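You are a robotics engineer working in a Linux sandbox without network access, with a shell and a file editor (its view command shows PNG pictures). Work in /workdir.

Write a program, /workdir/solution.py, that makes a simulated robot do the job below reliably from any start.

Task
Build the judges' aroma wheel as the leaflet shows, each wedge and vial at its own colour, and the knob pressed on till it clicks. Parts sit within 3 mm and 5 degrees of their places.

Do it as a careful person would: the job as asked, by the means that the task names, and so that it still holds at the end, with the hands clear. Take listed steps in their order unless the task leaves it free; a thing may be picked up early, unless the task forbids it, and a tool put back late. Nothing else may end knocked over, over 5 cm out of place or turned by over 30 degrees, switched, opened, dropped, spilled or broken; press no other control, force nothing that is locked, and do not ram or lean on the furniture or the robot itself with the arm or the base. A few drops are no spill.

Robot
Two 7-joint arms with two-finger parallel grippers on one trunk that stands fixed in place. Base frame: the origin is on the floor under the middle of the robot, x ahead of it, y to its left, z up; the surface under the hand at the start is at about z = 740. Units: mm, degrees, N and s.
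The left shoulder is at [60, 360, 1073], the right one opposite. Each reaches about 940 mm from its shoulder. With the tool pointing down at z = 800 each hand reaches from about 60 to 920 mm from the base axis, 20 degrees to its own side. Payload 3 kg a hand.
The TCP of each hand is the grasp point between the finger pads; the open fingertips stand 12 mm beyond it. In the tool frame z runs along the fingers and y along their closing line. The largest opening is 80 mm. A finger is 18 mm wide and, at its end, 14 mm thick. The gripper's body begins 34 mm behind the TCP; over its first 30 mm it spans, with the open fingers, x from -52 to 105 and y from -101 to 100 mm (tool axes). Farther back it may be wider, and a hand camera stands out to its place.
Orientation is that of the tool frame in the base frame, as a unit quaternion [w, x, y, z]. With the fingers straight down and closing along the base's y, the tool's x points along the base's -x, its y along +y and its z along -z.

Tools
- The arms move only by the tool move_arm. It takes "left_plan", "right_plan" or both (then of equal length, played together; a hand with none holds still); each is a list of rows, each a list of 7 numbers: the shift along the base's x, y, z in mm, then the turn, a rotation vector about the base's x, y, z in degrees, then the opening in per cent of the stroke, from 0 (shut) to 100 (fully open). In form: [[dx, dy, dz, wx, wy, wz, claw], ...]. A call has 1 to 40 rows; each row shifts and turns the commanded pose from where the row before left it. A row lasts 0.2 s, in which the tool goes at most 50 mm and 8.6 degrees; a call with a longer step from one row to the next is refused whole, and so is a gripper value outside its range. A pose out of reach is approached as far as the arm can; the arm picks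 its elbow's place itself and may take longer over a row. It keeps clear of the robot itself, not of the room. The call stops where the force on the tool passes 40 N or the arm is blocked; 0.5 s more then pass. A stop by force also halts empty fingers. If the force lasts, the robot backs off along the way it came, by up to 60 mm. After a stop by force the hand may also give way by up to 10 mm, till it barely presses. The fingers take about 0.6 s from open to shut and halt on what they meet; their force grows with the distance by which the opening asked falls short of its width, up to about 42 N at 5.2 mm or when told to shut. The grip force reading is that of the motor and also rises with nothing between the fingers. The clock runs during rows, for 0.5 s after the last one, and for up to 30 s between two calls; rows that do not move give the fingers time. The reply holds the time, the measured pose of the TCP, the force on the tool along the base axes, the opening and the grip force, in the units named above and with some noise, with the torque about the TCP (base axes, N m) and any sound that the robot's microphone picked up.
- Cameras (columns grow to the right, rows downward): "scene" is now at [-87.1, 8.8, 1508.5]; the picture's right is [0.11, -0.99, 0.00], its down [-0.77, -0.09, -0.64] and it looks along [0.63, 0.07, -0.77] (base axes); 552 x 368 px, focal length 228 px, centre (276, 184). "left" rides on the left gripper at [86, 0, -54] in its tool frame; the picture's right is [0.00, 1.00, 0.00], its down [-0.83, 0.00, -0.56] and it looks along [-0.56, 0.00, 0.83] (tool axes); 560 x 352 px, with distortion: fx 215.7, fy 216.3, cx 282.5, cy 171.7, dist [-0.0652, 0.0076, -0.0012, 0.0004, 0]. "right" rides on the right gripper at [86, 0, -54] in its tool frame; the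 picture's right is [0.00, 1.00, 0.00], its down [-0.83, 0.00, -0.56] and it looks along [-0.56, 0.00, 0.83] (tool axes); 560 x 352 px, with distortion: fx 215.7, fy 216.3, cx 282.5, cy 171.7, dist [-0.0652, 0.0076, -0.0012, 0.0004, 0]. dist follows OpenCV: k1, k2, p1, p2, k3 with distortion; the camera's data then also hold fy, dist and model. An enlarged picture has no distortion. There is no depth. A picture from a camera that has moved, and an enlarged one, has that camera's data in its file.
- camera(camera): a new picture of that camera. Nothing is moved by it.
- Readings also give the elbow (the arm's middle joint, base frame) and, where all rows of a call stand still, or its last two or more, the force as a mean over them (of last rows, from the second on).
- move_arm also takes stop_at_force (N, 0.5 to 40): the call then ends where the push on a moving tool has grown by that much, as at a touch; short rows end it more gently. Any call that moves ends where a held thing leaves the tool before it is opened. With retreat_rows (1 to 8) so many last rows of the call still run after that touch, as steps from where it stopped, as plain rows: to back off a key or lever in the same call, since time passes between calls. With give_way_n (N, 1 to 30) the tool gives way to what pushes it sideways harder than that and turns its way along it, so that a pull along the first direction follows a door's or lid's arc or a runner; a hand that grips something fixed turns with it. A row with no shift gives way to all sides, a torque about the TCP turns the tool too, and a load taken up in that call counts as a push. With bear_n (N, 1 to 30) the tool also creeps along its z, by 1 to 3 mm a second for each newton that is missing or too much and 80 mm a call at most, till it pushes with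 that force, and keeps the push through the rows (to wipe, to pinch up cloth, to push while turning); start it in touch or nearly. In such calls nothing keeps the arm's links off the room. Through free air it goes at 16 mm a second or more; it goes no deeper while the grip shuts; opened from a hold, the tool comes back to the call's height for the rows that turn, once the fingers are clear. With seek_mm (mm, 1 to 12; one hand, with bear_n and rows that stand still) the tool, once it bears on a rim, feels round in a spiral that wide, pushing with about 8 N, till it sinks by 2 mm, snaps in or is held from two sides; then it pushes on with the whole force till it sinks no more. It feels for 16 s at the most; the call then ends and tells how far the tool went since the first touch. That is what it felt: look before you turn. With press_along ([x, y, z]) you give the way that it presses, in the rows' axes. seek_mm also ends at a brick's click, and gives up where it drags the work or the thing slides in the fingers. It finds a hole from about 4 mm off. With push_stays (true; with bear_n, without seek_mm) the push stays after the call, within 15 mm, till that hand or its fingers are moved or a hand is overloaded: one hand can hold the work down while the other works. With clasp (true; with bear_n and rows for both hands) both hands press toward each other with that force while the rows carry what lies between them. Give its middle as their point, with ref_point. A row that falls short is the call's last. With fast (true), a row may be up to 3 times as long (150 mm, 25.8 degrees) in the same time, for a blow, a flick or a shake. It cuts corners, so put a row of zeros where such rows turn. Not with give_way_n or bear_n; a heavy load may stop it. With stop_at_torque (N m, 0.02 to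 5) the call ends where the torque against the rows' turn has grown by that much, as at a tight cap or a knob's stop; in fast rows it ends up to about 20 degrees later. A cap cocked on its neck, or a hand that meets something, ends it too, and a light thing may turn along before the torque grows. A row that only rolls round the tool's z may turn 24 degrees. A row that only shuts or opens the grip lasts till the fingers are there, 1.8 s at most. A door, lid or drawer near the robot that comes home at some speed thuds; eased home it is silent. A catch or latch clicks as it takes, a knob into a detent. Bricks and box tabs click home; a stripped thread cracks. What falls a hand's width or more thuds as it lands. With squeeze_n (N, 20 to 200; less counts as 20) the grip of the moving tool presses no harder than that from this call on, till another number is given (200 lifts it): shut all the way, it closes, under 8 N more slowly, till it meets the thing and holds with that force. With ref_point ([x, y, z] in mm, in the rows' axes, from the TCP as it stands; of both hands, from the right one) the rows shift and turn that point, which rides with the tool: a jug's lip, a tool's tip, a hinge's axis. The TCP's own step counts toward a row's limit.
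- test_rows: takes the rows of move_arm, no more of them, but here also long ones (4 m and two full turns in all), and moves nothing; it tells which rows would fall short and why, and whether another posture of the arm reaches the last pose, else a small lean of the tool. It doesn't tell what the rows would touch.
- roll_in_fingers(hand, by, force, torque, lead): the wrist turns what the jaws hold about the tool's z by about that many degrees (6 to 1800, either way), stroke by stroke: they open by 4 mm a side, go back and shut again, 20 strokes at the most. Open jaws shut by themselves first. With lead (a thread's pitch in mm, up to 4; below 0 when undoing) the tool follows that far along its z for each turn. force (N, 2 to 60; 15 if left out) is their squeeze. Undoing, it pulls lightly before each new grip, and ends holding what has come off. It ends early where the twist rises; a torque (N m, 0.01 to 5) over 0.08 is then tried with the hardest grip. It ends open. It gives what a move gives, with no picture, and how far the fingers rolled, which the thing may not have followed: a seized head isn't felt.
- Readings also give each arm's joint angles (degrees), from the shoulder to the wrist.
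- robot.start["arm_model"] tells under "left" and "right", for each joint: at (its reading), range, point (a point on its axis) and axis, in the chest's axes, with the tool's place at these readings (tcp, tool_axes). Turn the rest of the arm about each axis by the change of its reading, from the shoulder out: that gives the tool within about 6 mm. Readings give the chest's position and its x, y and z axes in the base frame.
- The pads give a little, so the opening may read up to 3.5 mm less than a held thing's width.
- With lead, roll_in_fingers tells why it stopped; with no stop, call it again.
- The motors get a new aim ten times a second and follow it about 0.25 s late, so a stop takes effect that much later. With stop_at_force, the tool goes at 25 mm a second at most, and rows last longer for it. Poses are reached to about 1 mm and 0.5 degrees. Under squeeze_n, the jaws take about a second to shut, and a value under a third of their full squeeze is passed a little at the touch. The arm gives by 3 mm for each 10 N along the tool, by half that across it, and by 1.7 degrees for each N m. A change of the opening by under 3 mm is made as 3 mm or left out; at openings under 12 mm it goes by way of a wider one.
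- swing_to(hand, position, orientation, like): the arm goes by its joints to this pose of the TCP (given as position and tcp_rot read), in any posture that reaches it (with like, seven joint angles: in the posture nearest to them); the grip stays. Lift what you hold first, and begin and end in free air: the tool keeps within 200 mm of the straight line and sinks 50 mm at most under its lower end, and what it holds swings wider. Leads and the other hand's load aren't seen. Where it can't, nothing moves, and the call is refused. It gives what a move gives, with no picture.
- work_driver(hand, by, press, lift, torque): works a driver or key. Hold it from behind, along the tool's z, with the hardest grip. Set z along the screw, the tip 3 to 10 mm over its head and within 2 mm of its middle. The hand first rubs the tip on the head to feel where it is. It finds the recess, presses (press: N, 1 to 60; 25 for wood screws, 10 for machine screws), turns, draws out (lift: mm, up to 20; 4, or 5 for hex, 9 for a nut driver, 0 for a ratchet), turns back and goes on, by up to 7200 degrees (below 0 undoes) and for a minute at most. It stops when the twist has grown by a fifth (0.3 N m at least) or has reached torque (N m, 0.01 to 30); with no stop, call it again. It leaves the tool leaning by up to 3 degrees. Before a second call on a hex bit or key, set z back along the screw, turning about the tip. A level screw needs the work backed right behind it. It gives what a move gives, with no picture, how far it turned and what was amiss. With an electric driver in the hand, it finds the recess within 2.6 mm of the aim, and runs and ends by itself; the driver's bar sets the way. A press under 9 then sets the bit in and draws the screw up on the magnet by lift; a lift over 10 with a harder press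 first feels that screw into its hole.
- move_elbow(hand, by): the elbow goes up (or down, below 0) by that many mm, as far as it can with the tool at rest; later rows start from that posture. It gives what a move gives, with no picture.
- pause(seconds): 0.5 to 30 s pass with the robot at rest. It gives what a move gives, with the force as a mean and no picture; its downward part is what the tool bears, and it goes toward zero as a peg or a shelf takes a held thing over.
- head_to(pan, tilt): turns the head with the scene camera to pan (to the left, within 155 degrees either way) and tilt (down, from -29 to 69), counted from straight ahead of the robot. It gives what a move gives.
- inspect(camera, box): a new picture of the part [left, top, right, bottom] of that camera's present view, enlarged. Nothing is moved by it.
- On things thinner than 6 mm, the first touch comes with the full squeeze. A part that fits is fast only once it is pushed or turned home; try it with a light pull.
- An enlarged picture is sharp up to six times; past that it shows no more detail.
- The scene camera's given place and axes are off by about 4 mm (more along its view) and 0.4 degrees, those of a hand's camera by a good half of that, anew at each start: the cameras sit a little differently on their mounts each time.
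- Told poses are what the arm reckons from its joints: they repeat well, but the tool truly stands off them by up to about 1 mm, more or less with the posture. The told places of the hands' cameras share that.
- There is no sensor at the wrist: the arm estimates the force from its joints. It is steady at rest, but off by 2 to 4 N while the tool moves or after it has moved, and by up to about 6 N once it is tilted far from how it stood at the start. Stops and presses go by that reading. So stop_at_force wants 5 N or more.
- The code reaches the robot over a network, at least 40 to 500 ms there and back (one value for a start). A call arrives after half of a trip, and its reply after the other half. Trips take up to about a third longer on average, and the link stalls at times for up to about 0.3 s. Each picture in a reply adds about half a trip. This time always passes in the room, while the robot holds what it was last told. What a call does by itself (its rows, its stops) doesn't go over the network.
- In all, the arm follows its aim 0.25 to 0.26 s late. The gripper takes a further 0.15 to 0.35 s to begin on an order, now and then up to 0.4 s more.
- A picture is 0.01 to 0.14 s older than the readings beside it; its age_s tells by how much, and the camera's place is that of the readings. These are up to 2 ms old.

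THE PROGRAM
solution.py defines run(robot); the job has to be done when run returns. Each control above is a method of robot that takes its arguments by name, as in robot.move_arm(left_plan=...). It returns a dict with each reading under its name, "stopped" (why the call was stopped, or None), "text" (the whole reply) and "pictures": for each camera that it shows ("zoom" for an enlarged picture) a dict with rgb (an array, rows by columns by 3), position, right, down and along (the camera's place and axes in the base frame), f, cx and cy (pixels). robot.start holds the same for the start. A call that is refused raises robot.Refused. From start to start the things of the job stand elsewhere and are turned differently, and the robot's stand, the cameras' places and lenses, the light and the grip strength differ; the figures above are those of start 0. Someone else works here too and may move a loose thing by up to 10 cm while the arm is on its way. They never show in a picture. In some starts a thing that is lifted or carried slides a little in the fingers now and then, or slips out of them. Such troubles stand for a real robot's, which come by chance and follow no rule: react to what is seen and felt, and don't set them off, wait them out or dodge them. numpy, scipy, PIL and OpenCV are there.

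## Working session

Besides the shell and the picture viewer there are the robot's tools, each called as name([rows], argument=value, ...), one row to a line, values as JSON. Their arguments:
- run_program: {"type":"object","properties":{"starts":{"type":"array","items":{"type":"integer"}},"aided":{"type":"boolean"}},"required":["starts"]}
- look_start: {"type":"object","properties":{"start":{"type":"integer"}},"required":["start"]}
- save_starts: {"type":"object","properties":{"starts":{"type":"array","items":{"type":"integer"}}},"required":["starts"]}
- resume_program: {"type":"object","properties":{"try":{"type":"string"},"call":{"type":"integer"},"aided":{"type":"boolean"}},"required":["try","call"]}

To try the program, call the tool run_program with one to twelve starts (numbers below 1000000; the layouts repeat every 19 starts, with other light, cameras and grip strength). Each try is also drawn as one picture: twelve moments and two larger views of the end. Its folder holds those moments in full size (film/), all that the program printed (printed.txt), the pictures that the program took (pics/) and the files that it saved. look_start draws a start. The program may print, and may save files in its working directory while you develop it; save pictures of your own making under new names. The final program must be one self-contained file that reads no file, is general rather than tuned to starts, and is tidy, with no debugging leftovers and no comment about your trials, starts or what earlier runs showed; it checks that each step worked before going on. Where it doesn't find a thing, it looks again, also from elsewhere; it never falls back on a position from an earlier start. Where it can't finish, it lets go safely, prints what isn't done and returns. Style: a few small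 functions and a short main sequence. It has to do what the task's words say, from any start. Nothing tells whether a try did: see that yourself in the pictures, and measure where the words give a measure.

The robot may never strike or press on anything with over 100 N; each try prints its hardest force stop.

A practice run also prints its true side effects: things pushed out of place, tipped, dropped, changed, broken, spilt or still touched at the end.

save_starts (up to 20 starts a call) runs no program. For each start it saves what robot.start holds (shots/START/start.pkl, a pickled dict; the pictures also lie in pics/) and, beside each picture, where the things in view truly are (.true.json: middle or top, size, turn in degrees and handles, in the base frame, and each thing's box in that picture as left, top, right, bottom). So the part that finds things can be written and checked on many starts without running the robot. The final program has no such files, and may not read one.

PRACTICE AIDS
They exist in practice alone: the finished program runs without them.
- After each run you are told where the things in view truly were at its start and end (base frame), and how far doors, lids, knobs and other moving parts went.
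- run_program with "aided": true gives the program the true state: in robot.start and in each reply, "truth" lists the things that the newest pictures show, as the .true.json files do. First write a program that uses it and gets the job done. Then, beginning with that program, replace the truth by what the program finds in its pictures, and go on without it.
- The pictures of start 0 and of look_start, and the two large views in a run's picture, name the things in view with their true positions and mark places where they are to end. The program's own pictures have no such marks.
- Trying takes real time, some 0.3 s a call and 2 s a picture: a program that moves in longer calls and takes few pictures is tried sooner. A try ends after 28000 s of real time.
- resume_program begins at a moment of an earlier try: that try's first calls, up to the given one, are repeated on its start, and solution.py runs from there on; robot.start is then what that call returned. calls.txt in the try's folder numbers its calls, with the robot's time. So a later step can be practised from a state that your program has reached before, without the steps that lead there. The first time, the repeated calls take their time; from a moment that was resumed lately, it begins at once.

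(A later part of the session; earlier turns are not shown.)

```bash
cd /workdir && cat src/c_find.py src/d_arm.py src/e_plan.py
```

```text
# ---------------------------------------------------------------- finding things

UPRIGHT = np.eye(4)
RESTS = {    # the ways a thing can rest on the table, the turns to try for each, and how likely it is
    "wedge": [(UPRIGHT, range(0, 360, 12), 1)],
    "hub": [(UPRIGHT, [0], 1)],
    "knob": [(frame((0, 0, 13.4), pitch=88.3), range(0, 360, 15), 1), (UPRIGHT, [0], 1)],
    "vial": [(UPRIGHT, [0], 1), (frame((0, 0, 10.8), pitch=89.7), range(0, 360, 15), 0.7),
             (frame((0, 0, 62), pitch=180), [0], 0.6)],
    "rack": [(UPRIGHT, range(0, 180, 5), 1)],
}
ON_TABLE = (20, 20, 0.5, 0.1, 0.1, 15)    # how far a fit may shift and turn a resting thing
PILED, LEANS = (10, 10, 2, 8, 8, 15), (0, 18, -18, 36, -36)
FAINT, FAIR, GOOD, SURE = 0.08, 0.21, 0.35, 0.5    # scores of a match


def placed(world, *without):
    return [(shape_of(name), T) for name, T in world.items() if name not in without]


def holder(name, T, world):
    """The rack or the wedge that a vial stands in; None for any other thing or pose."""
    if kind(name) == "vial" and abs(T[2, 2]) > 0.9:
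        for other, where in world.items():
            x, y, _ = abs(carry(np.linalg.inv(where), T[:3, 3]))
            if other == "rack" and x < 120 and y < 18 or kind(other) == "wedge" and np.hypot(x, y) < 5:
                return other


def can_rest(name, T, world):
    """Whether the thing would neither stand where another one is nor float."""
    bulk, points = carry(T, shape_of(name).bulk), carry(T, shape_of(name).points)
    buried = max(np.isfinite(shape.entry(where, bulk, bulk * 0 + [0, 0, 1], inset=1)).mean()
                 for shape, where in placed(world, name, holder(name, T, world)))
    gap = min(shape.entry(where, points, points * 0 - [0, 0, 1], inset=-6).min() for shape, where in placed(world, name))
    return buried < 0.2 and (gap < 8 or abs(points[:, 2].min() - TABLE) < 7)


def match(view, name, T, others, reach, spread=ON_TABLE):
    """Fit the thing near the given pose. Returns the score and the pose."""
    T = slide(view, name, T, reach, others)[1]
    T, found = refine(view, shape_of(name), T, spread, others, reach=2.5)
    return found * slide(view, name, T, 0, others)[0] * min(in_sight(view, shape_of(name), T, others) / 0.55, 1) ** 2, T


def both_ways(name, T):
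    """The pose and, for a long thing, the same end over end."""
    return [T, T @ frame((0, 0, shape_of(name).length), pitch=180)] if kind(name) in ("vial", "knob") else [T]


def cap_end(view, T, others, known):
    """Turn a vial's pose the right way round. Only its edges tell, and not when it is seen from an end."""
    sight = T[:3, 3] - view.eye
    if abs(T[:3, 2] @ sight) > 0.96 * np.linalg.norm(sight):
        return max(both_ways("vial", T), key=lambda way: way[:3, 2] @ known[:3, 2])
    note("   ends", *[match(view, "vial", way, others, 3)[0] for way in both_ways("vial", T)])  #D
    return max(both_ways("vial", T), key=lambda way: match(view, "vial", way, others, 3)[0])


def guesses(view, name, world, attitudes, level):
    """Rough poses for the thing at each patch of its colour, resting at this level in one of the attitudes."""
    shape, others = shape_of(name), placed(world, name)
    spots = blobs(view, name, level + carry(attitudes[0], shape.middle)[2], others, level > TABLE)
    for spot in [at for at in spots if view.eye[2] - at[2] > 0.48 * np.linalg.norm(view.eye - at)][:4]:
        poses = [moved(T, spot - carry(T, shape.middle)) for T in attitudes]
        trials = sorted((slide(view, name, T, 0.45 * shape.radius, count=60) for T in poses), key=lambda t: -t[0])
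        yield from (slide(view, name, T, 0.45 * shape.radius, others) for _, T in trials[:4])


def search(view, name, world):
    """The best pose for the thing on the table or in the rack, and its score."""
    best = 0.0, None
    for rest, turns, odds in RESTS[kind(name)]:
        for _, T in guesses(view, name, world, [frame(yaw=turn) @ rest for turn in turns], TABLE):
            score, T = match(view, name, raised(T, 5 * (holder(name, T, world) == "rack")), placed(world, name), 8)
            if odds * score > best[0] and can_rest(name, T, world):
                best = odds * score, T
            if best[0] > SURE:
                return best
    return best


def search_piled(view, name, world):
    """Likely poses for a part that has fallen onto other things, best first."""
    others, trials = placed(world, name), []
    for rest, turns, _ in RESTS[kind(name)]:
        leans = [(p, r) for p in LEANS for r in (LEANS if rest is UPRIGHT else [0]) if np.hypot(p, r) < 45]
        if rest is UPRIGHT and kind(name) in ("vial", "knob"):    # tall things can't stand aslant
            leans = [(0, 0)]
        attitudes = [frame((0, 0, 0), turn, *lean) @ rest for turn in turns for lean in leans]
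        trials += [trial for level in (12, 23, 34, 44) for trial in guesses(view, name, world, attitudes, TABLE + level)]
    fits = [match(view, name, T, others, 6, PILED) for _, T in sorted(trials, key=lambda t: -t[0])[:30]]
    return [T for score, T in sorted(fits, key=lambda f: -f[0])[:15] if score > FAINT]


def find_base(view):
    """The base is where the five colours lie round a centre, inside and on the rim."""
    tints = [cv2.GaussianBlur(view.tint(c), (0, 0), 1) for c in COLOURS]
    centres = block(np.arange(300, 950, 5), np.arange(-500, 500, 5), (TABLE,))
    best = -1.0, None
    for turn in range(0, 360, 6):
        marks = [carry(frame(yaw=turn + 72 * k), [[64, 0, FLOOR], [102, 37, 20], [102, -37, 20]]) for k in range(5)]
        score = np.prod([view.read(t, centres[:, None] + m) @ [0.6, 0.2, 0.2] for t, m in zip(tints, marks)], axis=0)
        if score.max() > best[0]:
            best = score.max(), frame(centres[score.argmax()], turn)
    return best[1]


def find_leaflet(view, base):
    """The leaflet leans behind the base and faces the robot."""
    trials = [slide(view, "leaflet", frame(base[:3, 3] + [x, y, 0], turn), 60)
              for x in (170, 290) for y in (-120, 0, 120) for turn in range(-18, 19, 4)]
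    fits = [match(view, "leaflet", T, (), 15) for _, T in sorted(trials, key=lambda t: -t[0])[:4]]
    return max(fits, key=lambda f: f[0])[1]


# ---------------------------------------------------------------- the arms

DOWN = frame(pitch=180)
HOME_JOINTS = [-35, -33, 0, 153, 0, 45, -35]
WIDE, NEAR, FINGERS = [0, 0, 560, 352], [80, 50, 480, 300], [150, 200, 410, 350]    # parts of a hand's picture


def apart(A, B):
    """Distance and angle between two poses."""
    return np.linalg.norm((A - B)[:3, 3]), np.degrees(Rotation.from_matrix(A[:3, :3] @ B[:3, :3].T).magnitude())


class Arm:
    def __init__(self, robot, side):
        self.robot, self.side, self.sign = robot, side, 1 if side == "left" else -1
        self.shoulder = np.array([60, 360 * self.sign, 1073])
        self.home = frame((400, 600 * self.sign, 1080), pitch=-20) @ DOWN
        self.lens, self.camera = robot.start["pictures"][side], None
        self.asked = self.width = 80    # the opening asked for, and the width of the part to be held
        self.clicks = 0
        self.read(robot.start)

    def read(self, reply):
        w, *xyz = reply[self.side + "_tcp_rot"]
        self.pose = frame(reply[self.side + "_position"])
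        self.pose[:3, :3] = Rotation.from_quat([*xyz, w]).as_matrix()
        self.opening, self.joints = reply[self.side + "_opening"], reply[self.side + "_joint angles"]
        self.clicks += "snap" in reply["text"]
        self.last = reply  #D
        return reply

    def strain(self, poses):
        """How awkward each pose is for the arm; inf where it is out of reach."""
        x, y, z = np.einsum("...i,...ij->j...", self.shoulder - poses[..., :3, 3], poses[..., :3, :3])
        across, along = np.hypot(x, y) - 88, z + 207
        span = np.hypot(across, along)
        roll = abs(wrap(np.degrees(np.arctan2(y, x)) + 45 * self.sign))
        bend = 78 + np.degrees(np.arctan2(along, across) - np.arccos(np.clip((47520 + span ** 2) / (786 * span), -1, 1)))
        lean = np.degrees(np.arccos(np.clip(-poses[..., 2, 2], -1, 1)))
        cost = (lean / 25) ** 2 + (roll / 125) ** 4 + np.maximum(span - 660, 280 - span).clip(0) / 15
        return np.where((span > 240) & (span < 708) & (roll < 150) & (bend > 4) & (lean < 56), cost, np.inf)

    def between(self, start, goal, step):
        """Poses from start to goal, turning the way that the wrist allows."""
        ends = np.array([[*T[:3, 3], *Rotation.from_matrix((T @ DOWN)[:3, :3]).as_euler("ZYX", degrees=True)]
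                         for T in (start, goal)])
        middle = heading((ends[:, :3] - self.shoulder).T) - 45 * self.sign
        ends[:, 3] = middle + wrap(ends[:, 3] - middle)
        way = ends[1] - ends[0]
        n = int(max(np.linalg.norm(way[:3]) / step, 1.05 * np.linalg.norm(way[3:]) / 8.2)) + 1
        return [frame(p[:3], *p[3:]) @ DOWN for p in np.linspace(*ends, n + 1)]

    def rows(self, poses):
        poses = np.array(poses)
        turns = Rotation.from_matrix(poses[1:, :3, :3] @ poses[:-1, :3, :3].transpose(0, 2, 1)).as_rotvec(degrees=True)
        return np.c_[np.diff(poses[:, :3, 3], axis=0), turns, np.full(len(turns), self.asked / 0.8)].tolist()

    def path(self, goals, step):
        return [T for a, b in zip([self.pose, *goals], goals) for T in self.between(a, b, step)]

    def can(self, *goals):
        poses = [self.pose]
        for goal in goals:
            poses += self.between(poses[-1], goal, 2000)[::-6][::-1]
        try:
            text = self.robot.test_rows(**{self.side + "_plan": self.rows(poses)})["text"]
            if "short" in text: note(len(poses), text[:300], self.joints, *[twist_of(T @ DOWN) for T in goals[1::3]])  #D
            return "short" not in text
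        except self.robot.Refused:
            return False

    def move(self, *goals, step=45, **options):
        """Go through the goals. Returns whether the arm got there without a stop."""
        rows = self.rows(self.path(goals, step) + [goals[-1]])
        for k in range(0, len(rows), 40):
            reply = self.read(self.robot.move_arm(**{self.side + "_plan": rows[k:k + 40]}, **options))
            note("  move", self.side, len(rows), options, self.pose[:3, 3], reply)  #D
            if reply["stopped"]:
                return False
        return True

    def stay(self, rows, **options):
        self.read(self.robot.move_arm(**{self.side + "_plan": self.rows([self.pose] * (rows + 1))}, **options))
        note("  stay", self.side, self.asked, options, self.pose[:3, 3], self.opening, self.last)  #D

    def raise_elbow(self):
        """The elbow drifts aside on long ways; bring it back up."""
        if abs(self.joints[2]) < 22:
            return
        with contextlib.suppress(self.robot.Refused):
            if apart(self.pose, self.home)[0] > 20:
                self.read(self.robot.move_elbow(hand=self.side, by=300))
            else:
                *xyz, w = Rotation.from_matrix(self.home[:3, :3]).as_quat().tolist()
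                self.read(self.robot.swing_to(hand=self.side, position=self.home[:3, 3].tolist(), orientation=[w, *xyz],
                                              like=HOME_JOINTS))
        note("  elbow", self.side, self.pose[:3, 3], self.joints)  #D

    def grip(self, opening):
        self.asked = opening
        self.stay(2)

    def holds(self):
        return abs(self.opening - self.width + 1) < 4

    def look(self, box):
        picture = self.robot.inspect(camera=self.side, box=box)["pictures"]["zoom"]
        return View(picture, self.pose @ self.camera, [(hand_shape(round(self.opening), False), self.pose)])

    def close_up(self, points):
        """An enlarged picture of the place of these points."""
        x, y, z = carry(np.linalg.inv(self.pose @ self.camera), points).T
        bend = np.polyval([*self.lens["dist"][1::-1], 1], (x ** 2 + y ** 2) / z ** 2)
        uv = (self.lens["f"] * bend * [x, y] / z).T + [self.lens["cx"], self.lens["cy"]]
        size = np.array(WIDE[2:])
        half = size * np.clip(0.85 * (np.ptp(uv, axis=0) / size).max(), 0.1, 0.5)
        middle = ((uv.min(0) + uv.max(0)) / 2).clip(half, size - half)
        return self.look(np.r_[middle - half, middle + half].round().astype(int).tolist())

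    def calibrate(self):
        """Measure how the camera sits on the hand by the open finger pads; unseen, its told place counts."""
        if self.opening < 79: self.grip(80)  #D
        view = View(self.robot.inspect(camera=self.side, box=FINGERS)["pictures"]["zoom"])
        fits = [refine(view, OPEN_PADS, raised(self.pose, z), (2, 2, 2.5, 0.3, 0.3, 0.3), reach=3, pivot=view.pose)
                for z in (0, -4, 4)]
        seen, found = max(fits, key=lambda f: f[1])
        self.camera = np.linalg.inv(seen if found > 0.7 else self.pose) @ view.pose
        note("camera", self.side, self.camera[:3, 3], found)  #D


# ---------------------------------------------------------------- planning

SPINS, TIPS = np.arange(0, 360, 10), np.arange(-130, 131, 10)
ACROSS = np.array([[frame(yaw=spin, pitch=tip) @ DOWN for tip in TIPS] for spin in SPINS])
ENDWISE = np.array([[frame(yaw=spin, roll=roll) @ frame((aside, 0, 0)) for roll in (90, -90) for aside in (0, -4, 4)]
                    for spin in SPINS])
HOLDS = {    # height on the part, its width there, and tool poses; all but the first serve only to set it aside
    "wedge": [(26, 34, ACROSS)],
    "hub": [(21, 28, ACROSS)],
    "knob": [(50, 30, ACROSS), (4, 27, ACROSS), (30, 60, ENDWISE)],
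    "vial": [(55, 22, ACROSS), (31, 22, ACROSS), (8, 22, ACROSS), (31, 62, ENDWISE)],
}
DEPTHS = {"wedge": 7, "hub": 35, "knob": 15, "vial": 20}    # how deep a part goes into its seat
SLACK, HOVER = 14, 85    # how much wider than a part the fingers open; height of a look before a grasp
CELL, CORNER = 2.0, np.array([-200, -1100])


def relief(world, margin):
    """A height map of the table and its things, all grown by the margin."""
    heights = np.full((800, 1100), TABLE + 1.5, np.float32)
    for name, T in world.items():
        grown = max(margin, 25) if name == "leaflet" else margin
        extent = (carry(T, shape_of(name).points)[:, :2] - CORNER) / CELL
        low, high = (np.clip(e, 0, heights.shape).astype(int) for e in (extent.min(0) - grown, extent.max(0) + grown))
        cells = np.mgrid[low[0]:high[0], low[1]:high[1]].reshape(2, -1)
        starts = np.c_[(cells.T + 0.5) * CELL + CORNER, np.full(cells.shape[1], 1200)]
        top = 1200 - shape_of(name).entry(T, starts, starts * 0 + [0, 0, -1], inset=-grown)
        heights[tuple(cells)] = np.maximum(heights[tuple(cells)], top)
    return heights


def headroom(heights, points, poses):
    """For each pose, how far the points stay above the height map."""
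    x, y, z = (poses[:, :3, :3] @ points.T + poses[:, :3, 3:]).transpose(1, 0, 2)
    i, j = (((v - c) / CELL).astype(int).clip(0, n - 1) for v, c, n in zip((x, y), CORNER, heights.shape))
    return (z - heights[i, j]).min(1)


def grasps(name, T, hold):
    """Tool poses that take the part by this hold, for each spin about its axis, and the width that they span."""
    height, width, poses = HOLDS[kind(name)][hold]
    poses = T @ frame((0, 0, height)) @ poses
    poses[..., 2, 3] = poses[..., 2, 3].clip(carry(T, shape_of(name).points)[:, 2].clip(TABLE).min() + 17.5)
    return poses, width


def grasp_costs(arms, maps, poses, width):
    """The cost of each grasp for each arm."""
    hovers = poses + raised(np.eye(4), HOVER) - np.eye(4)
    costs = np.array([np.maximum(arm.strain(poses), arm.strain(hovers)) for arm in arms])
    costs[:, abs(poses[..., 2, 1]) > 0.15] = np.inf
    some = np.isfinite(costs).any(0)
    hand = hand_shape(width + SLACK).points
    for heights, penalty in maps:
        costs[:, some] += np.where(headroom(heights, hand, poses[some]) < 0, penalty, 0)
    return costs


def stopovers(world, heights, name, room):
    """Poses on free spots of the table in which the part can be set down to be taken anew."""
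    T, base = world[name], world["base"][:3, 3]
    spots = block(base[0] + np.arange(-270, 100, 60), base[1] + np.arange(-480, 481, 60), (TABLE,))
    disc = np.vstack([arc(r, 5) for r in np.arange(0, room, 15)])
    spots = spots[headroom(heights, disc, np.array([frame(s) for s in spots])) > 0]
    spots = spots[np.argsort(np.linalg.norm(spots - (T[:3, 3] + base - [200, 0, 0]) / 2, axis=1))[:16:2]]
    rests = [frame(yaw=turn) for turn in range(0, 360, 60)] if kind(name) == "wedge" else [UPRIGHT]
    if T[2, 2] < 0.7:
        rests += [frame(yaw=turn) @ rest @ frame((0, 0, -30)) for turn in range(0, 360, 60)
                  for rest, _, _ in RESTS[kind(name)] if abs(rest[2, 2]) < 0.7]
    return [moved(rest, spot) for spot in spots for rest in rests]


Move = collections.namedtuple("Move", "arm pick width stop spin final")


def plan(arms, world, name, seat, luck=None, graze=0, hold=0):
    """The first move of the cheapest way to the seat (with none, to a free spot), by up to two stopovers.

    If need be, the fingers may come `graze` mm nearer than is safe to what lies under the part.
    """
    others = {other: T for other, T in world.items() if other != name}
    maps = [(relief(others, margin), penalty) for margin, penalty in ((3.5, np.inf), (10, 2), (22, 1))]
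    stops = stopovers(world, maps[1][0], name, 130) if seat is None else [*stopovers(world, maps[1][0], name, 85), seat]
    if not stops:
        return None
    picks, width = grasps(name, world[name], hold)
    here = grasp_costs(arms, [(maps[0][0] - graze, np.inf), (maps[0][0], 8), *maps[1:]], picks, width)
    here += [np.einsum("...ij,ij", picks[..., :3, :3], arm.pose[:3, :3]) / -8 for arm in arms]
    here += 0 if luck is None else luck.uniform(0, 3, here.shape) + luck.uniform(0, 4, (2, 1, 1))
    costs = np.array([grasp_costs(arms, maps, *grasps(name, T, hold)) for T in stops])
    spins = costs.argmin(2) if kind(name) != "wedge" else None
    if spins is not None:
        costs = costs.min(2, keepdims=True)
    onward = np.zeros(len(stops))
    if seat is not None:
        costs[-1][..., abs(TIPS) > 30] = np.inf
        links = np.array([(costs + c).min((1, 2, 3)) for c in costs]) + 4
        onward = (links + np.r_[links[-1, :-1], 0]).min(1)
        onward[-1] = 0
    total = here + costs + onward[:, None, None, None]
    if np.isinf(total.min()):
        more = seat is None and hold + 1 < len(HOLDS[kind(name)])
        return plan(arms, world, name, None, luck, graze, hold + 1) if more else None
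    stop, a, spin, tip = np.unravel_index(total.argmin(), total.shape)
    turn = frame(yaw=0 if spins is None else SPINS[spins[stop, a, tip]] - SPINS[spin])
    note("plan", name, arms[a].side, "cost", total.min(), "tip", TIPS[tip], f"HOLD{hold}"*(hold>0), "to", stops[stop][:3, 3], stops[stop][2, 2])  #D
    return Move(arms[a], picks[spin, tip], width, stops[stop], turn, stops[stop] is seat)


def route(arm, world, start, goal, load=None):
    """Up, across and down from start to goal, clear of the things with the hand and its load."""
    points = hand_shape(80).points if load is None else np.vstack([hand_shape(40).points, load])
    poses = np.array(arm.between(start, goal, 10))
    lack = -headroom(np.maximum(relief(world, 12), TABLE + 72), points, poses)
    level = (poses[:, 2, 3] + lack)[lack > 0].max(initial=0)
    return [raised(T, level - T[2, 3]) for T in (start, goal) if T[2, 3] < level]
```

```bash
cd /workdir && cat src/z_debug.py build.py ev.sh; tail -5 solution.py; grep -n "^LOWSAB\|^LIMIT\|^SAB" solution.py
```

```text
import time as _time, pickle as _pickle
np.set_printoptions(precision=1, suppress=True, linewidth=250)
_T = {"t0": _time.time(), "sim": 0.0, "truth": {}, "n": 0, "pics": 0}
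def true_pose(t):
    n=t['name']; c=np.array(t['centre'],float); y=t['yaw']
    if 'wedge' in n: return n, frame(c,y-90)@frame([7.1,0,-14.5])
    if 'rack' in n: return 'rack',frame([c[0],c[1],740],y)
    if 'vial' in n: return n.replace(' aroma',''),frame(c,y,-t['tilt'])@frame([0,0,-31])
    if 'hub' in n: return 'hub',frame(c,y,-t['tilt'])@frame([0,0,-10])
    if 'knob' in n: return 'knob',frame(c,y,-t['tilt'])@frame([0,0,-30])
    if 'base' in n: return 'base',frame([c[0],c[1],740],y-90)
    if 'leaflet' not in n: return n+str(int(c[1])),frame(c)
    return 'leaflet',frame([c[0],c[1],740],y+90)@frame([-96,0,0])
def twist_of(T): return np.r_[T[:3,3],Rotation.from_matrix(T[:3,:3]).as_rotvec(degrees=True)]
def err(name,T):
    if T is None: return 'none'
    s=f"at {T[:3,3].round(1)} up{T[2,2]:.2f} h{heading(T[:,0] if abs(T[2,2])>.7 else T[:,2]):.0f}"
    if name in _T['truth']:
        t=_T['truth'][name]; U=true_pose(t)[1]; m=[-7.1,0,14.5] if 'wedge' in name else [0,0,{'vial':31,'hub':10,'knob':30}.get(kind(name),0)]
        s+=f" ERR {(carry(T,m)-carry(U,m)).round(1)} tilt{t['tilt']}"+(f" yaw{wrap(heading(T[:,0])-heading(U[:,0])):.1f}" if kind(name) in ('wedge','base') else '')
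    return s
def note(*a):
    out=[]
    for x in a:
        if isinstance(x,dict) and 'text' in x:
            s=a[1]; out.append(f"F{x[s+'_force']} o{x[s+'_opening']} J{[round(j) for j in x[s+'_joint angles']]} "+' '.join(l[:400] for l in x['text'].split('\n') if not l.startswith(('left_','right_','left joints','right joints','chest','head','time'))))
        elif isinstance(x,(float,np.floating)): out.append(f"{x:.2f}")
        else: out.append(str(x))
    out=[o.replace('the force on the tool changed by as much as was asked; the commanded pose now lies on the row\'s line, as far along as the','FORCE') for o in out]
    print(f"[{_T['n']} {_T['sim']:.0f}s {_time.time()-_T['t0']:.0f}r]",*out,flush=True,file=_T.get('log'))
class _Proxy:
    def __init__(s,r): s._r=r
    def __getattr__(s,k):
        f=getattr(s._r,k)
        if k in('start','Refused'): return f
        def g(**kw):
            if _T['n']-_T.get('mark',0)>LIMIT: _T['mark']=1e9; raise Stuck('DEV LIMIT')
            _T['n']+=1; r=f(**kw); _T['sim']=r.get('time_s',_T['sim'])
            if r.get('pictures'):
                _T['pics']+=1
                for t in r.get('truth') or []:
                    n=true_pose(t)[0]; o=_T['truth'].get(n)
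                    if o and n!=_T.get('held') and (np.linalg.norm(np.subtract(o['centre'],t['centre']))>4 or abs(o['tilt']-t['tilt'])>8): note('MOVED',n,o['centre'],o['tilt'],'->',t['centre'],t['tilt'])
                    _T['truth'][n]=t
            return r
        return g
_run=run
def run(robot):
    _T['log']=open('log.txt','w'); _T['t0']=_time.time(); _run(_Proxy(robot)); note('end')
def snap(tag,bench,view,*args):
    d=dict(tag=tag,n=_T['n'],world=dict(bench.world),seated=list(bench.seated),astray=set(bench.astray),png=cv2.imencode('.png',view.rgb.astype(np.uint8))[1],f=view.f,c=view.centre,pose=view.pose,args=args,truth=dict(_T['truth']),
           hand=[(round(a.opening),a.pose) for a in bench.arms if view.blind and a.pose is view.blind[0][1]])
    with open('snaps.pkl','ab') as f: _pickle.dump(d,f)
PRESEAT=0
def preseat(bench):
    for name in STEPS[:PRESEAT]:
        bench.world[name]=bench.seat(name); bench.seated.append(name)
LIMIT=90
def progress(name): _T['mark']=_T['n']; note('DONE',name)
def holding(name): _T['held']=name

SAB=0; SABLOW=.15; SABHIGH=1; SABK=('wedge','hub','knob','vial')
_travel=Bench.travel
def _sabotage(s,arm,goal,load=None):
    if 'rng' not in _T: _T['rng']=np.random.default_rng(int(abs(sum(s.robot.start['left_position'])*10+sum(s.robot.start['right_position'])*7))); _T['sab']=set()
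    if load is not None and _T.get('held') not in _T['sab'] and _T['rng'].random()<(SAB if kind(_T['held']) in SABK else 0):
        _T['sab'].add(_T['held']); s.park(*(o for o in s.arms if o is not arm))
        P=arm.path([*route(arm,s.world,arm.pose,goal,load),goal],10); k=int(len(P)*_T['rng'].uniform(SABLOW,SABHIGH))
        rows=arm.rows(P[:k+1][::-4][::-1]); rows=arm.rows(arm.path([*[T for T in route(arm,s.world,arm.pose,goal,load)[:1] if P[k][2,3]>=T[2,3]-1],P[k]],45))
        arm.read(s.robot.move_arm(**{arm.side+'_plan':rows})); note('SABOTAGE',_T['held'],arm.pose[:3,3],(arm.pose-s.world['base'])[:3,3])
        arm.grip(arm.opening+8); arm.grip(0); _T['mark']=_T['n']; return False
    return _travel(s,arm,goal,load)
Bench.travel=_sabotage

FLIP=0; _F=frame((0,0,62),pitch=180); _update=Bench.update
def _flipupdate(s,arm,wanted):
    if kind(wanted)=='vial' and 'rng' in _T and wanted not in _T.setdefault('asked',set()) and wanted in s.world:
        _T['asked'].add(wanted)
        if 'flip' not in _T and s.world[wanted][2,3]<742 and wanted==[n for n in STEPS if n not in s.seated][0] and _T['rng'].random()<FLIP: _T['flip']=wanted; _T['sab'].add(wanted); note('SABOTAGE FLIP',wanted)
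    if _T.get('flip')==wanted and _T.get('flipped') and wanted in s.world: s.world[wanted]=s.world[wanted]@_F
    _update(s,arm,wanted)
    if _T.get('flip')==wanted and wanted in s.world:
        if _T['truth'][wanted]['tilt']>170: _T['flip']=None; _T['mark']=_T['n']; note('SABOTAGE FLIPPED',wanted)
        else: s.world[wanted]=s.world[wanted]@_F; _T['flipped']=True
Bench.update=_flipupdate

LOWSAB=0; _lower=lower
def lower(arm,name,goal,into_seat):
    if into_seat and name not in _T['sab'] and _T['rng'].random()<(LOWSAB if kind(name) in SABK else 0):
        _T['sab'].add(name); h=_T['rng'].uniform(3,45); arm.move(moved(goal,[*_T['rng'].normal(0,1,2),DEPTHS[kind(name)]+h]),step=15)
        note('SABOTAGE low',name,h); arm.grip(arm.opening+8); arm.grip(0); _T['mark']=_T['n']; return False
    return _lower(arm,name,goal,into_seat)
import sys,glob
final='final' in sys.argv
s=''.join(open(f).read() for f in sorted(glob.glob('/workdir/src/[a-f]_*.py')))
if final: s=''.join(l for l in s.splitlines(True) if not l.rstrip().endswith('#D'))
else: s+=open('/workdir/src/z_debug.py').read()
for a in sys.argv[1:]:
    if '=' in a: s+=a+'\n'
open('/workdir/solution.py','w').write(s); compile(s,'s','exec'); print(len(s.splitlines()),'lines')
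#!/bin/bash
for d in runs/$1_start${2:-*}; do echo "== $d $(tail -1 $d/log.txt | cut -c1-20) $(head -c 150 $d/printed.txt)"; grep -av "MOVED leaflet" $d/log.txt | grep -a "MOVED\|SLID\|LOST\|SEEK\|MISSED\|HUNT\|REACH\|ROOM\|heard: [^s]\|short\|left the\|blocked\|RETRY\|SABOT\|PUSH" | cut -c1-${W:-210} | head -${N:-14}; done
        _T['sab'].add(name); h=_T['rng'].uniform(3,45); arm.move(moved(goal,[*_T['rng'].normal(0,1,2),DEPTHS[kind(name)]+h]),step=15)
        note('SABOTAGE low',name,h); arm.grip(arm.opening+8); arm.grip(0); _T['mark']=_T['n']; return False
    return _lower(arm,name,goal,into_seat)
LIMIT=150
LOWSAB=.4
1115:LIMIT=90
1119:SAB=0; SABLOW=.15; SABHIGH=1; SABK=('wedge','hub','knob','vial')
1144:LOWSAB=0; _lower=lower
1150:LIMIT=150
1151:LOWSAB=.4
```

run_program(starts=[81,82,83,84,85,86,87,88,89,90], aided=true)

```text
start 81: the program ran to its end; ended at 592 s after 306 calls; force stops 0; side effects: none; picture: runs/025_start81/film.png
truly, at the start (base frame, mm): purple wedge middle [682.0, 301.0, 754.0], turned -110.0 degrees; purple aroma vial middle [545.0, -492.0, 776.0], turned -90.0 degrees; red wedge middle [675.0, -378.0, 754.0], turned -105.0 degrees; red aroma vial middle [418.0, -186.0, 771.0], turned -118.0 degrees; yellow wedge middle [450.0, 35.0, 754.0], turned -179.0 degrees; yellow aroma vial middle [629.0, -518.0, 771.0], turned 131.0 degrees; green wedge middle [396.0, 185.0, 754.0], turned -17.0 degrees; green aroma vial middle [413.0, -339.0, 771.0], turned 116.0 degrees; brown wedge middle [612.0, 134.0, 754.0], turned 157.0 degrees; brown aroma vial middle [467.0, -413.0, 771.0], turned 140.0 degrees; brass hub middle [392.0, -561.0, 750.0], turned 19.0 degrees; centre knob middle [705.0, -606.0, 754.0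], turned 143.0 degrees; aroma wheel base middle [610.0, -150.0, 769.0], turned -90.0 degrees; vial rack middle [545.0, -440.0, 751.0], turned -90.0 degrees; leaflet middle [861.0, -256.0, 873.0], turned -88.0 degrees
truly, at the end (base frame, mm): purple wedge middle [554.0, -150.0, 768.0], turned -90.0 degrees; purple aroma vial middle [548.0, -150.0, 794.0], turned 18.0 degrees; red wedge middle [593.0, -204.0, 768.0], turned -17.0 degrees; red aroma vial middle [590.0, -211.0, 794.0], turned -91.0 degrees; yellow wedge middle [656.0, -183.0, 768.0], turned 54.0 degrees; yellow aroma vial middle [663.0, -187.0, 794.0], turned 76.0 degrees; green wedge middle [656.0, -117.0, 768.0], turned 126.0 degrees; green aroma vial middle [661.0, -112.0, 794.0], turned 91.0 degrees; brown wedge middle [593.0, -97.0, 768.0], turned -162.0 degrees; brown aroma vial middle [590.0, -91.0, 794.0], turned 157.0 degrees; brass hub middle [611.0, -150.0, 773.0], turned 81.0 degrees; centre knob middle [610.0, -150.0, 813.0], turned -103.0 degrees; vial rack middle [545.0, -440.0, 751.0], turned -90.0 degrees
The aroma wheel is built.

start 82: the program ran to its end; ended at 662 s after 382 calls; force stops 0; side effects: none; picture: runs/025_start82/film.png
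truly, at the start (base frame, mm): purple wedge middle [840.0, 359.0, 754.0], turned 163.0 degrees; purple aroma vial middle [780.0, -480.0, 771.0], turned -8.0 degrees; red wedge middle [852.0, -343.0, 754.0], turned 83.0 degrees; red aroma vial middle [750.0, -317.0, 771.0], turned -57.0 degrees; yellow wedge middle [672.0, 171.0, 754.0], turned -179.0 degrees; yellow aroma vial middle [769.0, -436.0, 771.0], turned 167.0 degrees; green wedge middle [647.0, 306.0, 754.0], turned -64.0 degrees; green aroma vial middle [744.0, -366.0, 771.0], turned 46.0 degrees; brown wedge middle [858.0, 138.0, 754.0], turned -33.0 degrees; brown aroma vial middle [583.0, -355.0, 771.0], turned -155.0 degrees; brass hub middle [865.0, -468.0, 750.0], turned 54.0 degrees; centre knob middle [794.0, -569.0, 754.0], turned -128.0 degrees; vial rack middle [695.0, -390.0, 751.0], turned -90.0 degrees; aroma wheel base middle [760.0, -100.0, 769.0], turned -90.0 degrees
truly, at the end (base frame, mm): purple wedge middle [704.0, -100.0, 768.0], turned -90.0 degrees; purple aroma vial middle [696.0, -100.0, 794.0], turned 92.0 degrees; red wedge middle [743.0, -153.0, 768.0], turned -18.0 degrees; red aroma vial middle [741.0, -160.0, 794.0], turned -5.0 degrees; yellow wedge middle [805.0, -133.0, 768.0], turned 54.0 degrees; yellow aroma vial middle [812.0, -138.0, 794.0], turned 94.0 degrees; green wedge middle [806.0, -67.0, 768.0], turned 126.0 degrees; green aroma vial middle [811.0, -62.0, 794.0], turned 12.0 degrees; brown wedge middle [743.0, -46.0, 768.0], turned -162.0 degrees; brown aroma vial middle [741.0, -39.0, 794.0], turned -147.0 degrees; brass hub middle [760.0, -101.0, 773.0], turned 92.0 degrees; centre knob middle [760.0, -100.0, 813.0], turned -85.0 degrees
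The aroma wheel is built.

start 83: the program ran to its end; ended at 493 s after 268 calls; force stops 0; side effects: none; picture: runs/025_start83/film.png
truly, at the start (base frame, mm): purple wedge middle [784.0, 394.0, 754.0], turned 79.0 degrees; purple aroma vial middle [537.0, -230.0, 771.0], turned -35.0 degrees; red wedge middle [863.0, -290.0, 754.0], turned -175.0 degrees; red aroma vial middle [673.0, -196.0, 776.0], turned -69.0 degrees; yellow wedge middle [505.0, 166.0, 754.0], turned -148.0 degrees; yellow aroma vial middle [554.0, -329.0, 771.0], turned 84.0 degrees; green wedge middle [423.0, 332.0, 754.0], turned 39.0 degrees; green aroma vial middle [710.0, -293.0, 776.0], turned -69.0 degrees; brown wedge middle [700.0, 243.0, 754.0], turned 27.0 degrees; brown aroma vial middle [691.0, -244.0, 776.0], turned -69.0 degrees; brass hub middle [600.0, -230.0, 750.0], turned 89.0 degrees; centre knob middle [556.0, -505.0, 754.0], turned -102.0 degrees; vial rack middle [710.0, -293.0, 751.0], turned -69.0 degrees; aroma wheel base middle [710.0, 0.0, 769.0], turned -90.0 degrees
truly, at the end (base frame, mm): purple wedge middle [654.0, 0.0, 768.0], turned -90.0 degrees; purple aroma vial middle [537.0, -230.0, 771.0], turned -35.0 degrees; red wedge middle [693.0, -53.0, 768.0], turned -18.0 degrees; red aroma vial middle [673.0, -196.0, 776.0], turned -69.0 degrees; yellow wedge middle [756.0, -33.0, 768.0], turned 54.0 degrees; yellow aroma vial middle [554.0, -329.0, 771.0], turned 84.0 degrees; green wedge middle [757.0, 33.0, 768.0], turned 125.0 degrees; green aroma vial middle [710.0, -293.0, 776.0], turned -69.0 degrees; brown wedge middle [693.0, 53.0, 768.0], turned -162.0 degrees; brown aroma vial middle [691.0, -244.0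, 776.0], turned -69.0 degrees; brass hub middle [709.0, -1.0, 773.0], turned 129.0 degrees; centre knob middle [556.0, -505.0, 754.0], turned -102.0 degrees
Stopped: the hub is not to be found. Not done: hub, knob, brown vial, green vial, yellow vial, red vial, purple vial.

start 84: the program ran to its end; ended at 550 s after 310 calls; force stops 0; side effects: none; picture: runs/025_start84/film.png
truly, at the start (base frame, mm): purple wedge middle [752.0, 251.0, 754.0], turned -93.0 degrees; purple aroma vial middle [437.0, -414.0, 771.0], turned -107.0 degrees; red wedge middle [696.0, -371.0, 754.0], turned -5.0 degrees; red aroma vial middle [466.0, -126.0, 771.0], turned -63.0 degrees; yellow wedge middle [593.0, 130.0, 754.0], turned -16.0 degrees; yellow aroma vial middle [597.0, -439.0, 771.0], turned 131.0 degrees; green wedge middle [578.0, 297.0, 754.0], turned 90.0 degrees; green aroma vial middle [385.0, -377.0, 771.0], turned 117.0 degrees; brown wedge middle [728.0, 102.0, 754.0], turned 89.0 degrees; brown aroma vial middle [361.0, -231.0, 771.0], turned 2.0 degrees; brass hub middle [754.0, -508.0, 750.0], turned 21.0 degrees; centre knob middle [594.0, -585.0, 754.0], turned 160.0 degrees; aroma wheel base middle [610.0, -100.0, 769.0], turned -90.0 degrees; vial rack middle [561.0, -376.0, 751.0], turned -90.0 degrees; leaflet middle [939.0, -106.0, 873.0], turned -97.0 degrees; espresso cup middle [1010.0, 210.0, 768.0], turned 30.0 degrees
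truly, at the end (base frame, mm): purple wedge middle [554.0, -100.0, 768.0], turned -90.0 degrees; purple aroma vial middle [547.0, -100.0, 794.0], turned 32.0 degrees; red wedge middle [593.0, -154.0, 768.0], turned -18.0 degrees; red aroma vial middle [591.0, -162.0, 794.0], turned -145.0 degrees; yellow wedge middle [655.0, -133.0, 768.0], turned 54.0 degrees; yellow aroma vial middle [662.0, -137.0, 794.0], turned 37.0 degrees; green wedge middle [656.0, -67.0, 768.0], turned 126.0 degrees; green aroma vial middle [662.0, -63.0, 794.0], turned -178.0 degrees; brown wedge middle [593.0, -46.0, 768.0], turned -162.0 degrees; brown aroma vial middle [591.0, -39.0, 794.0], turned -12.0 degrees; brass hub middle [610.0, -101.0, 773.0], turned 90.0 degrees; centre knob middle [610.0, -100.0, 813.0], turned -107.0 degrees; vial rack middle [561.0, -376.0, 751.0], turned -90.0 degrees
The aroma wheel is built.

start 85: the program ran to its end; ended at 628 s after 390 calls; force stops 0; side effects: none; picture: runs/025_start85/film.png
truly, at the start (base frame, mm): purple wedge middle [646.0, 470.0, 754.0], turned 33.0 degrees; purple aroma vial middle [639.0, -308.0, 771.0], turned 21.0 degrees; red wedge middle [714.0, -199.0, 754.0], turned -92.0 degrees; red aroma vial middle [507.0, -112.0, 771.0], turned -152.0 degrees; yellow wedge middle [428.0, 231.0, 754.0], turned 9.0 degrees; yellow aroma vial middle [585.0, -276.0, 771.0], turned 52.0 degrees; green wedge middle [416.0, 417.0, 754.0], turned -8.0 degrees; green aroma vial middle [590.0, -172.0, 771.0], turned 153.0 degrees; brown wedge middle [668.0, 297.0, 754.0], turned -120.0 degrees; brown aroma vial middle [379.0, -96.0, 771.0], turned -49.0 degrees; brass hub middle [446.0, -319.0,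 750.0], turned 175.0 degrees; centre knob middle [810.0, -310.0, 754.0], turned 151.0 degrees; vial rack middle [545.0, -240.0, 751.0], turned -90.0 degrees; aroma wheel base middle [610.0, 50.0, 769.0], turned -90.0 degrees
truly, at the end (base frame, mm): purple wedge middle [554.0, 50.0, 768.0], turned -90.0 degrees; purple aroma vial middle [547.0, 51.0, 794.0], turned 173.0 degrees; red wedge middle [593.0, -3.0, 768.0], turned -18.0 degrees; red aroma vial middle [591.0, -11.0, 794.0], turned -160.0 degrees; yellow wedge middle [656.0, 17.0, 768.0], turned 54.0 degrees; yellow aroma vial middle [662.0, 12.0, 794.0], turned -42.0 degrees; green wedge middle [656.0, 83.0, 768.0], turned 126.0 degrees; green aroma vial middle [663.0, 86.0, 794.0], turned 109.0 degrees; brown wedge middle [593.0, 103.0, 768.0], turned -162.0 degrees; brown aroma vial middle [591.0, 111.0, 794.0], turned -57.0 degrees; brass hub middle [609.0, 50.0, 773.0], turned -108.0 degrees; centre knob middle [610.0, 50.0, 813.0], turned -114.0 degrees
The aroma wheel is built.

start 86: the program ran to its end; ended at 869 s after 463 calls; force stops 0; side effects: none; picture: runs/025_start86/film.png
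truly, at the start (base frame, mm): purple wedge middle [768.0, 296.0, 754.0], turned 78.0 degrees; purple aroma vial middle [491.0, -466.0, 771.0], turned 152.0 degrees; red wedge middle [742.0, -327.0, 754.0], turned -126.0 degrees; red aroma vial middle [426.0, -273.0, 771.0], turned -57.0 degrees; yellow wedge middle [581.0, 133.0, 754.0], turned -134.0 degrees; yellow aroma vial middle [463.0, -545.0, 771.0], turned 148.0 degrees; green wedge middle [619.0, 353.0, 754.0], turned 162.0 degrees; green aroma vial middle [400.0, -350.0, 771.0], turned 138.0 degrees; brown wedge middle [780.0, 100.0, 754.0], turned 178.0 degrees; brown aroma vial middle [641.0, -322.0, 771.0], turned 53.0 degrees; brass hub middle [723.0, -474.0, 750.0], turned -56.0 degrees; centre knob middle [735.0, -568.0, 754.0], turned -167.0 degrees; vial rack middle [595.0, -390.0, 751.0], turned -90.0 degrees; aroma wheel base middle [660.0, -100.0, 769.0], turned -90.0 degrees
truly, at the end (base frame, mm): purple wedge middle [604.0, -100.0, 768.0], turned -90.0 degrees; purple aroma vial middle [491.0, -466.0, 771.0], turned 152.0 degrees; red wedge middle [643.0, -153.0, 768.0], turned -18.0 degrees; red aroma vial middle [426.0, -273.0, 771.0], turned -57.0 degrees; yellow wedge middle [706.0, -133.0, 768.0], turned 54.0 degrees; yellow aroma vial middle [463.0, -545.0, 771.0], turned 148.0 degrees; green wedge middle [706.0, -67.0, 768.0], turned 125.0 degrees; green aroma vial middle [871.0, -119.0, 751.0], turned 4.0 degrees; brown wedge middle [642.0, -47.0, 768.0], turned -162.0 degrees; brown aroma vial middle [640.0, -41.0, 794.0], turned 55.0 degrees; brass hub middle [660.0, -100.0, 773.0], turned -26.0 degrees; centre knob middle [660.0, -100.0, 813.0], turned -64.0 degrees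; vial rack middle [595.0, -390.0, 751.0], turned -90.0 degrees
Stopped: the green vial would not go into its place. Not done: green vial, yellow vial, red vial, purple vial.

start 87: the program ran to its end; ended at 809 s after 373 calls; force stops 0; side effects: none; picture: runs/025_start87/film.png
truly, at the start (base frame, mm): purple wedge middle [818.0, 388.0, 754.0], turned -10.0 degrees; purple aroma vial middle [774.0, -349.0, 771.0], turned 36.0 degrees; red wedge middle [776.0, -249.0, 754.0], turned -92.0 degrees; red aroma vial middle [479.0, -215.0, 771.0], turned -116.0 degrees; yellow wedge middle [582.0, 193.0, 754.0], turned 1.0 degrees; yellow aroma vial middle [675.0, -543.0, 771.0], turned -44.0 degrees; green wedge middle [545.0, 350.0, 754.0], turned 32.0 degrees; green aroma vial middle [426.0, -241.0, 771.0], turned 135.0 degrees; brown wedge middle [727.0, 251.0, 754.0], turned -86.0 degrees; brown aroma vial middle [527.0, -218.0, 771.0], turned 41.0 degrees; brass hub middle [806.0, -518.0, 750.0], turned 70.0 degrees; centre knob middle [800.0, -438.0, 754.0], turned -161.0 degrees; vial rack middle [595.0, -340.0, 751.0], turned -90.0 degrees; aroma wheel base middle [660.0, -50.0, 769.0], turned -90.0 degrees
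truly, at the end (base frame, mm): purple wedge middle [604.0, -50.0, 768.0], turned -90.0 degrees; purple aroma vial middle [774.0, -349.0, 771.0], turned 36.0 degrees; red wedge middle [642.0, -103.0, 768.0], turned -18.0 degrees; red aroma vial middle [479.0, -215.0, 771.0], turned -116.0 degrees; yellow wedge middle [706.0, -83.0, 768.0], turned 54.0 degrees; yellow aroma vial middle [675.0, -543.0, 771.0], turned -44.0 degrees; green wedge middle [707.0, -17.0, 768.0], turned 126.0 degrees; green aroma vial middle [426.0, -241.0, 771.0], turned 135.0 degrees; brown wedge middle [643.0, 4.0, 768.0], turned -162.0 degrees; brown aroma vial middle [527.0, -218.0, 771.0], turned 41.0 degrees; brass hub middle [660.0, -50.0, 773.0], turned 170.0 degrees; centre knob middle [657.0, -51.0, 819.0], turned 84.0 degrees
Stopped: DEV LIMIT. Not done: knob, brown vial, green vial, yellow vial, red vial, purple vial.

start 88: the program ran to its end; ended at 684 s after 380 calls; force stops 0; side effects: none; picture: runs/025_start88/film.png
truly, at the start (base frame, mm): purple wedge middle [725.0, 311.0, 754.0], turned 85.0 degrees; purple aroma vial middle [595.0, -392.0, 776.0], turned -90.0 degrees; red wedge middle [727.0, -264.0, 754.0], turned 39.0 degrees; red aroma vial middle [454.0, -145.0, 771.0], turned -84.0 degrees; yellow wedge middle [596.0, 194.0, 754.0], turned -116.0 degrees; yellow aroma vial middle [663.0, -560.0, 771.0], turned 64.0 degrees; green wedge middle [579.0, 387.0, 754.0], turned -6.0 degrees; green aroma vial middle [595.0, -340.0, 776.0], turned -90.0 degrees; brown wedge middle [766.0, 160.0, 754.0], turned -65.0 degrees; brown aroma vial middle [517.0, -298.0, 771.0], turned 88.0 degrees; brass hub middle [406.0, -339.0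, 750.0], turned 112.0 degrees; centre knob middle [687.0, -418.0, 754.0], turned -13.0 degrees; vial rack middle [595.0, -340.0, 751.0], turned -90.0 degrees; aroma wheel base middle [660.0, -50.0, 769.0], turned -90.0 degrees
truly, at the end (base frame, mm): purple wedge middle [603.0, -51.0, 768.0], turned -90.0 degrees; purple aroma vial middle [596.0, -50.0, 794.0], turned 71.0 degrees; red wedge middle [643.0, -103.0, 768.0], turned -18.0 degrees; red aroma vial middle [641.0, -110.0, 794.0], turned -130.0 degrees; yellow wedge middle [706.0, -83.0, 768.0], turned 54.0 degrees; yellow aroma vial middle [711.0, -87.0, 794.0], turned -3.0 degrees; green wedge middle [706.0, -17.0, 768.0], turned 127.0 degrees; green aroma vial middle [711.0, -12.0, 794.0], turned -116.0 degrees; brown wedge middle [642.0, 4.0, 768.0], turned -162.0 degrees; brown aroma vial middle [639.0, 10.0, 794.0], turned 146.0 degrees; brass hub middle [660.0, -51.0, 773.0], turned -157.0 degrees; centre knob middle [660.0, -50.0, 813.0], turned 107.0 degrees
The aroma wheel is built.

start 89: the program ran to its end; ended at 575 s after 275 calls; force stops 0; side effects: none; picture: runs/025_start89/film.png
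truly, at the start (base frame, mm): purple wedge middle [788.0, 430.0, 754.0], turned -51.0 degrees; purple aroma vial middle [467.0, -298.0, 771.0], turned -96.0 degrees; red wedge middle [808.0, -178.0, 754.0], turned 178.0 degrees; red aroma vial middle [656.0, -110.0, 771.0], turned -82.0 degrees; yellow wedge middle [605.0, 285.0, 754.0], turned -115.0 degrees; yellow aroma vial middle [736.0, -281.0, 771.0], turned 17.0 degrees; green wedge middle [507.0, 495.0, 754.0], turned 56.0 degrees; green aroma vial middle [661.0, -247.0, 771.0], turned -135.0 degrees; brown wedge middle [790.0, 283.0, 754.0], turned 172.0 degrees; brown aroma vial middle [656.0, -189.0, 771.0], turned 33.0 degrees; brass hub middle [789.0, -400.0, 750.0], turned 147.0 degrees; centre knob middle [617.0, -430.0, 754.0], turned 84.0 degrees; vial rack middle [595.0, -240.0, 751.0], turned -90.0 degrees; aroma wheel base middle [660.0, 50.0, 769.0], turned -90.0 degrees
truly, at the end (base frame, mm): purple wedge middle [604.0, 50.0, 768.0], turned -90.0 degrees; purple aroma vial middle [596.0, 50.0, 794.0], turned -2.0 degrees; red wedge middle [642.0, -3.0, 768.0], turned -18.0 degrees; red aroma vial middle [640.0, -10.0, 794.0], turned -27.0 degrees; yellow wedge middle [706.0, 16.0, 768.0], turned 54.0 degrees; yellow aroma vial middle [712.0, 12.0, 794.0], turned -77.0 degrees; green wedge middle [705.0, 83.0, 768.0], turned 126.0 degrees; green aroma vial middle [710.0, 87.0, 794.0], turned -119.0 degrees; brown wedge middle [643.0, 103.0, 768.0], turned -162.0 degrees; brown aroma vial middle [641.0, 110.0, 794.0], turned 41.0 degrees; brass hub middle [660.0, 50.0, 773.0], turned -132.0 degrees; centre knob middle [660.0, 50.0, 813.0], turned -103.0 degrees
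The aroma wheel is built.

start 90: the program ran to its end; ended at 704 s after 423 calls; force stops 0; side effects: none; picture: runs/025_start90/film.png
truly, at the start (base frame, mm): purple wedge middle [651.0, 344.0, 754.0], turned 120.0 degrees; purple aroma vial middle [396.0, -377.0, 771.0], turned 30.0 degrees; red wedge middle [726.0, -368.0, 754.0], turned -7.0 degrees; red aroma vial middle [503.0, -314.0, 771.0], turned -150.0 degrees; yellow wedge middle [506.0, 126.0, 754.0], turned 79.0 degrees; yellow aroma vial middle [679.0, -482.0, 771.0], turned -130.0 degrees; green wedge middle [494.0, 346.0, 754.0], turned 56.0 degrees; green aroma vial middle [635.0, -451.0, 771.0], turned 91.0 degrees; brown wedge middle [666.0, 126.0, 754.0], turned -171.0 degrees; brown aroma vial middle [618.0, -355.0, 771.0], turned -135.0 degrees; brass hub middle [396.0, -290.0, 750.0], turned -10.0 degrees; centre knob middle [674.0, -561.0, 754.0], turned 141.0 degrees; aroma wheel base middle [610.0, -100.0, 769.0], turned -90.0 degrees; vial rack middle [545.0, -390.0, 751.0], turned -90.0 degrees; leaflet middle [926.0, -222.0, 873.0], turned -85.0 degrees
truly, at the end (base frame, mm): purple wedge middle [554.0, -100.0, 768.0], turned -90.0 degrees; purple aroma vial middle [546.0, -101.0, 794.0], turned 39.0 degrees; red wedge middle [593.0, -154.0, 768.0], turned -18.0 degrees; red aroma vial middle [590.0, -161.0, 794.0], turned -99.0 degrees; yellow wedge middle [656.0, -133.0, 768.0], turned 54.0 degrees; yellow aroma vial middle [661.0, -136.0, 794.0], turned 160.0 degrees; green wedge middle [656.0, -67.0, 768.0], turned 126.0 degrees; green aroma vial middle [662.0, -62.0, 794.0], turned 28.0 degrees; brown wedge middle [593.0, -46.0,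 768.0], turned -162.0 degrees; brown aroma vial middle [591.0, -40.0, 794.0], turned -93.0 degrees; brass hub middle [610.0, -100.0, 773.0], turned 1.0 degrees; centre knob middle [610.0, -100.0, 813.0], turned -95.0 degrees; vial rack middle [545.0, -390.0, 751.0], turned -90.0 degrees
The aroma wheel is built.
```

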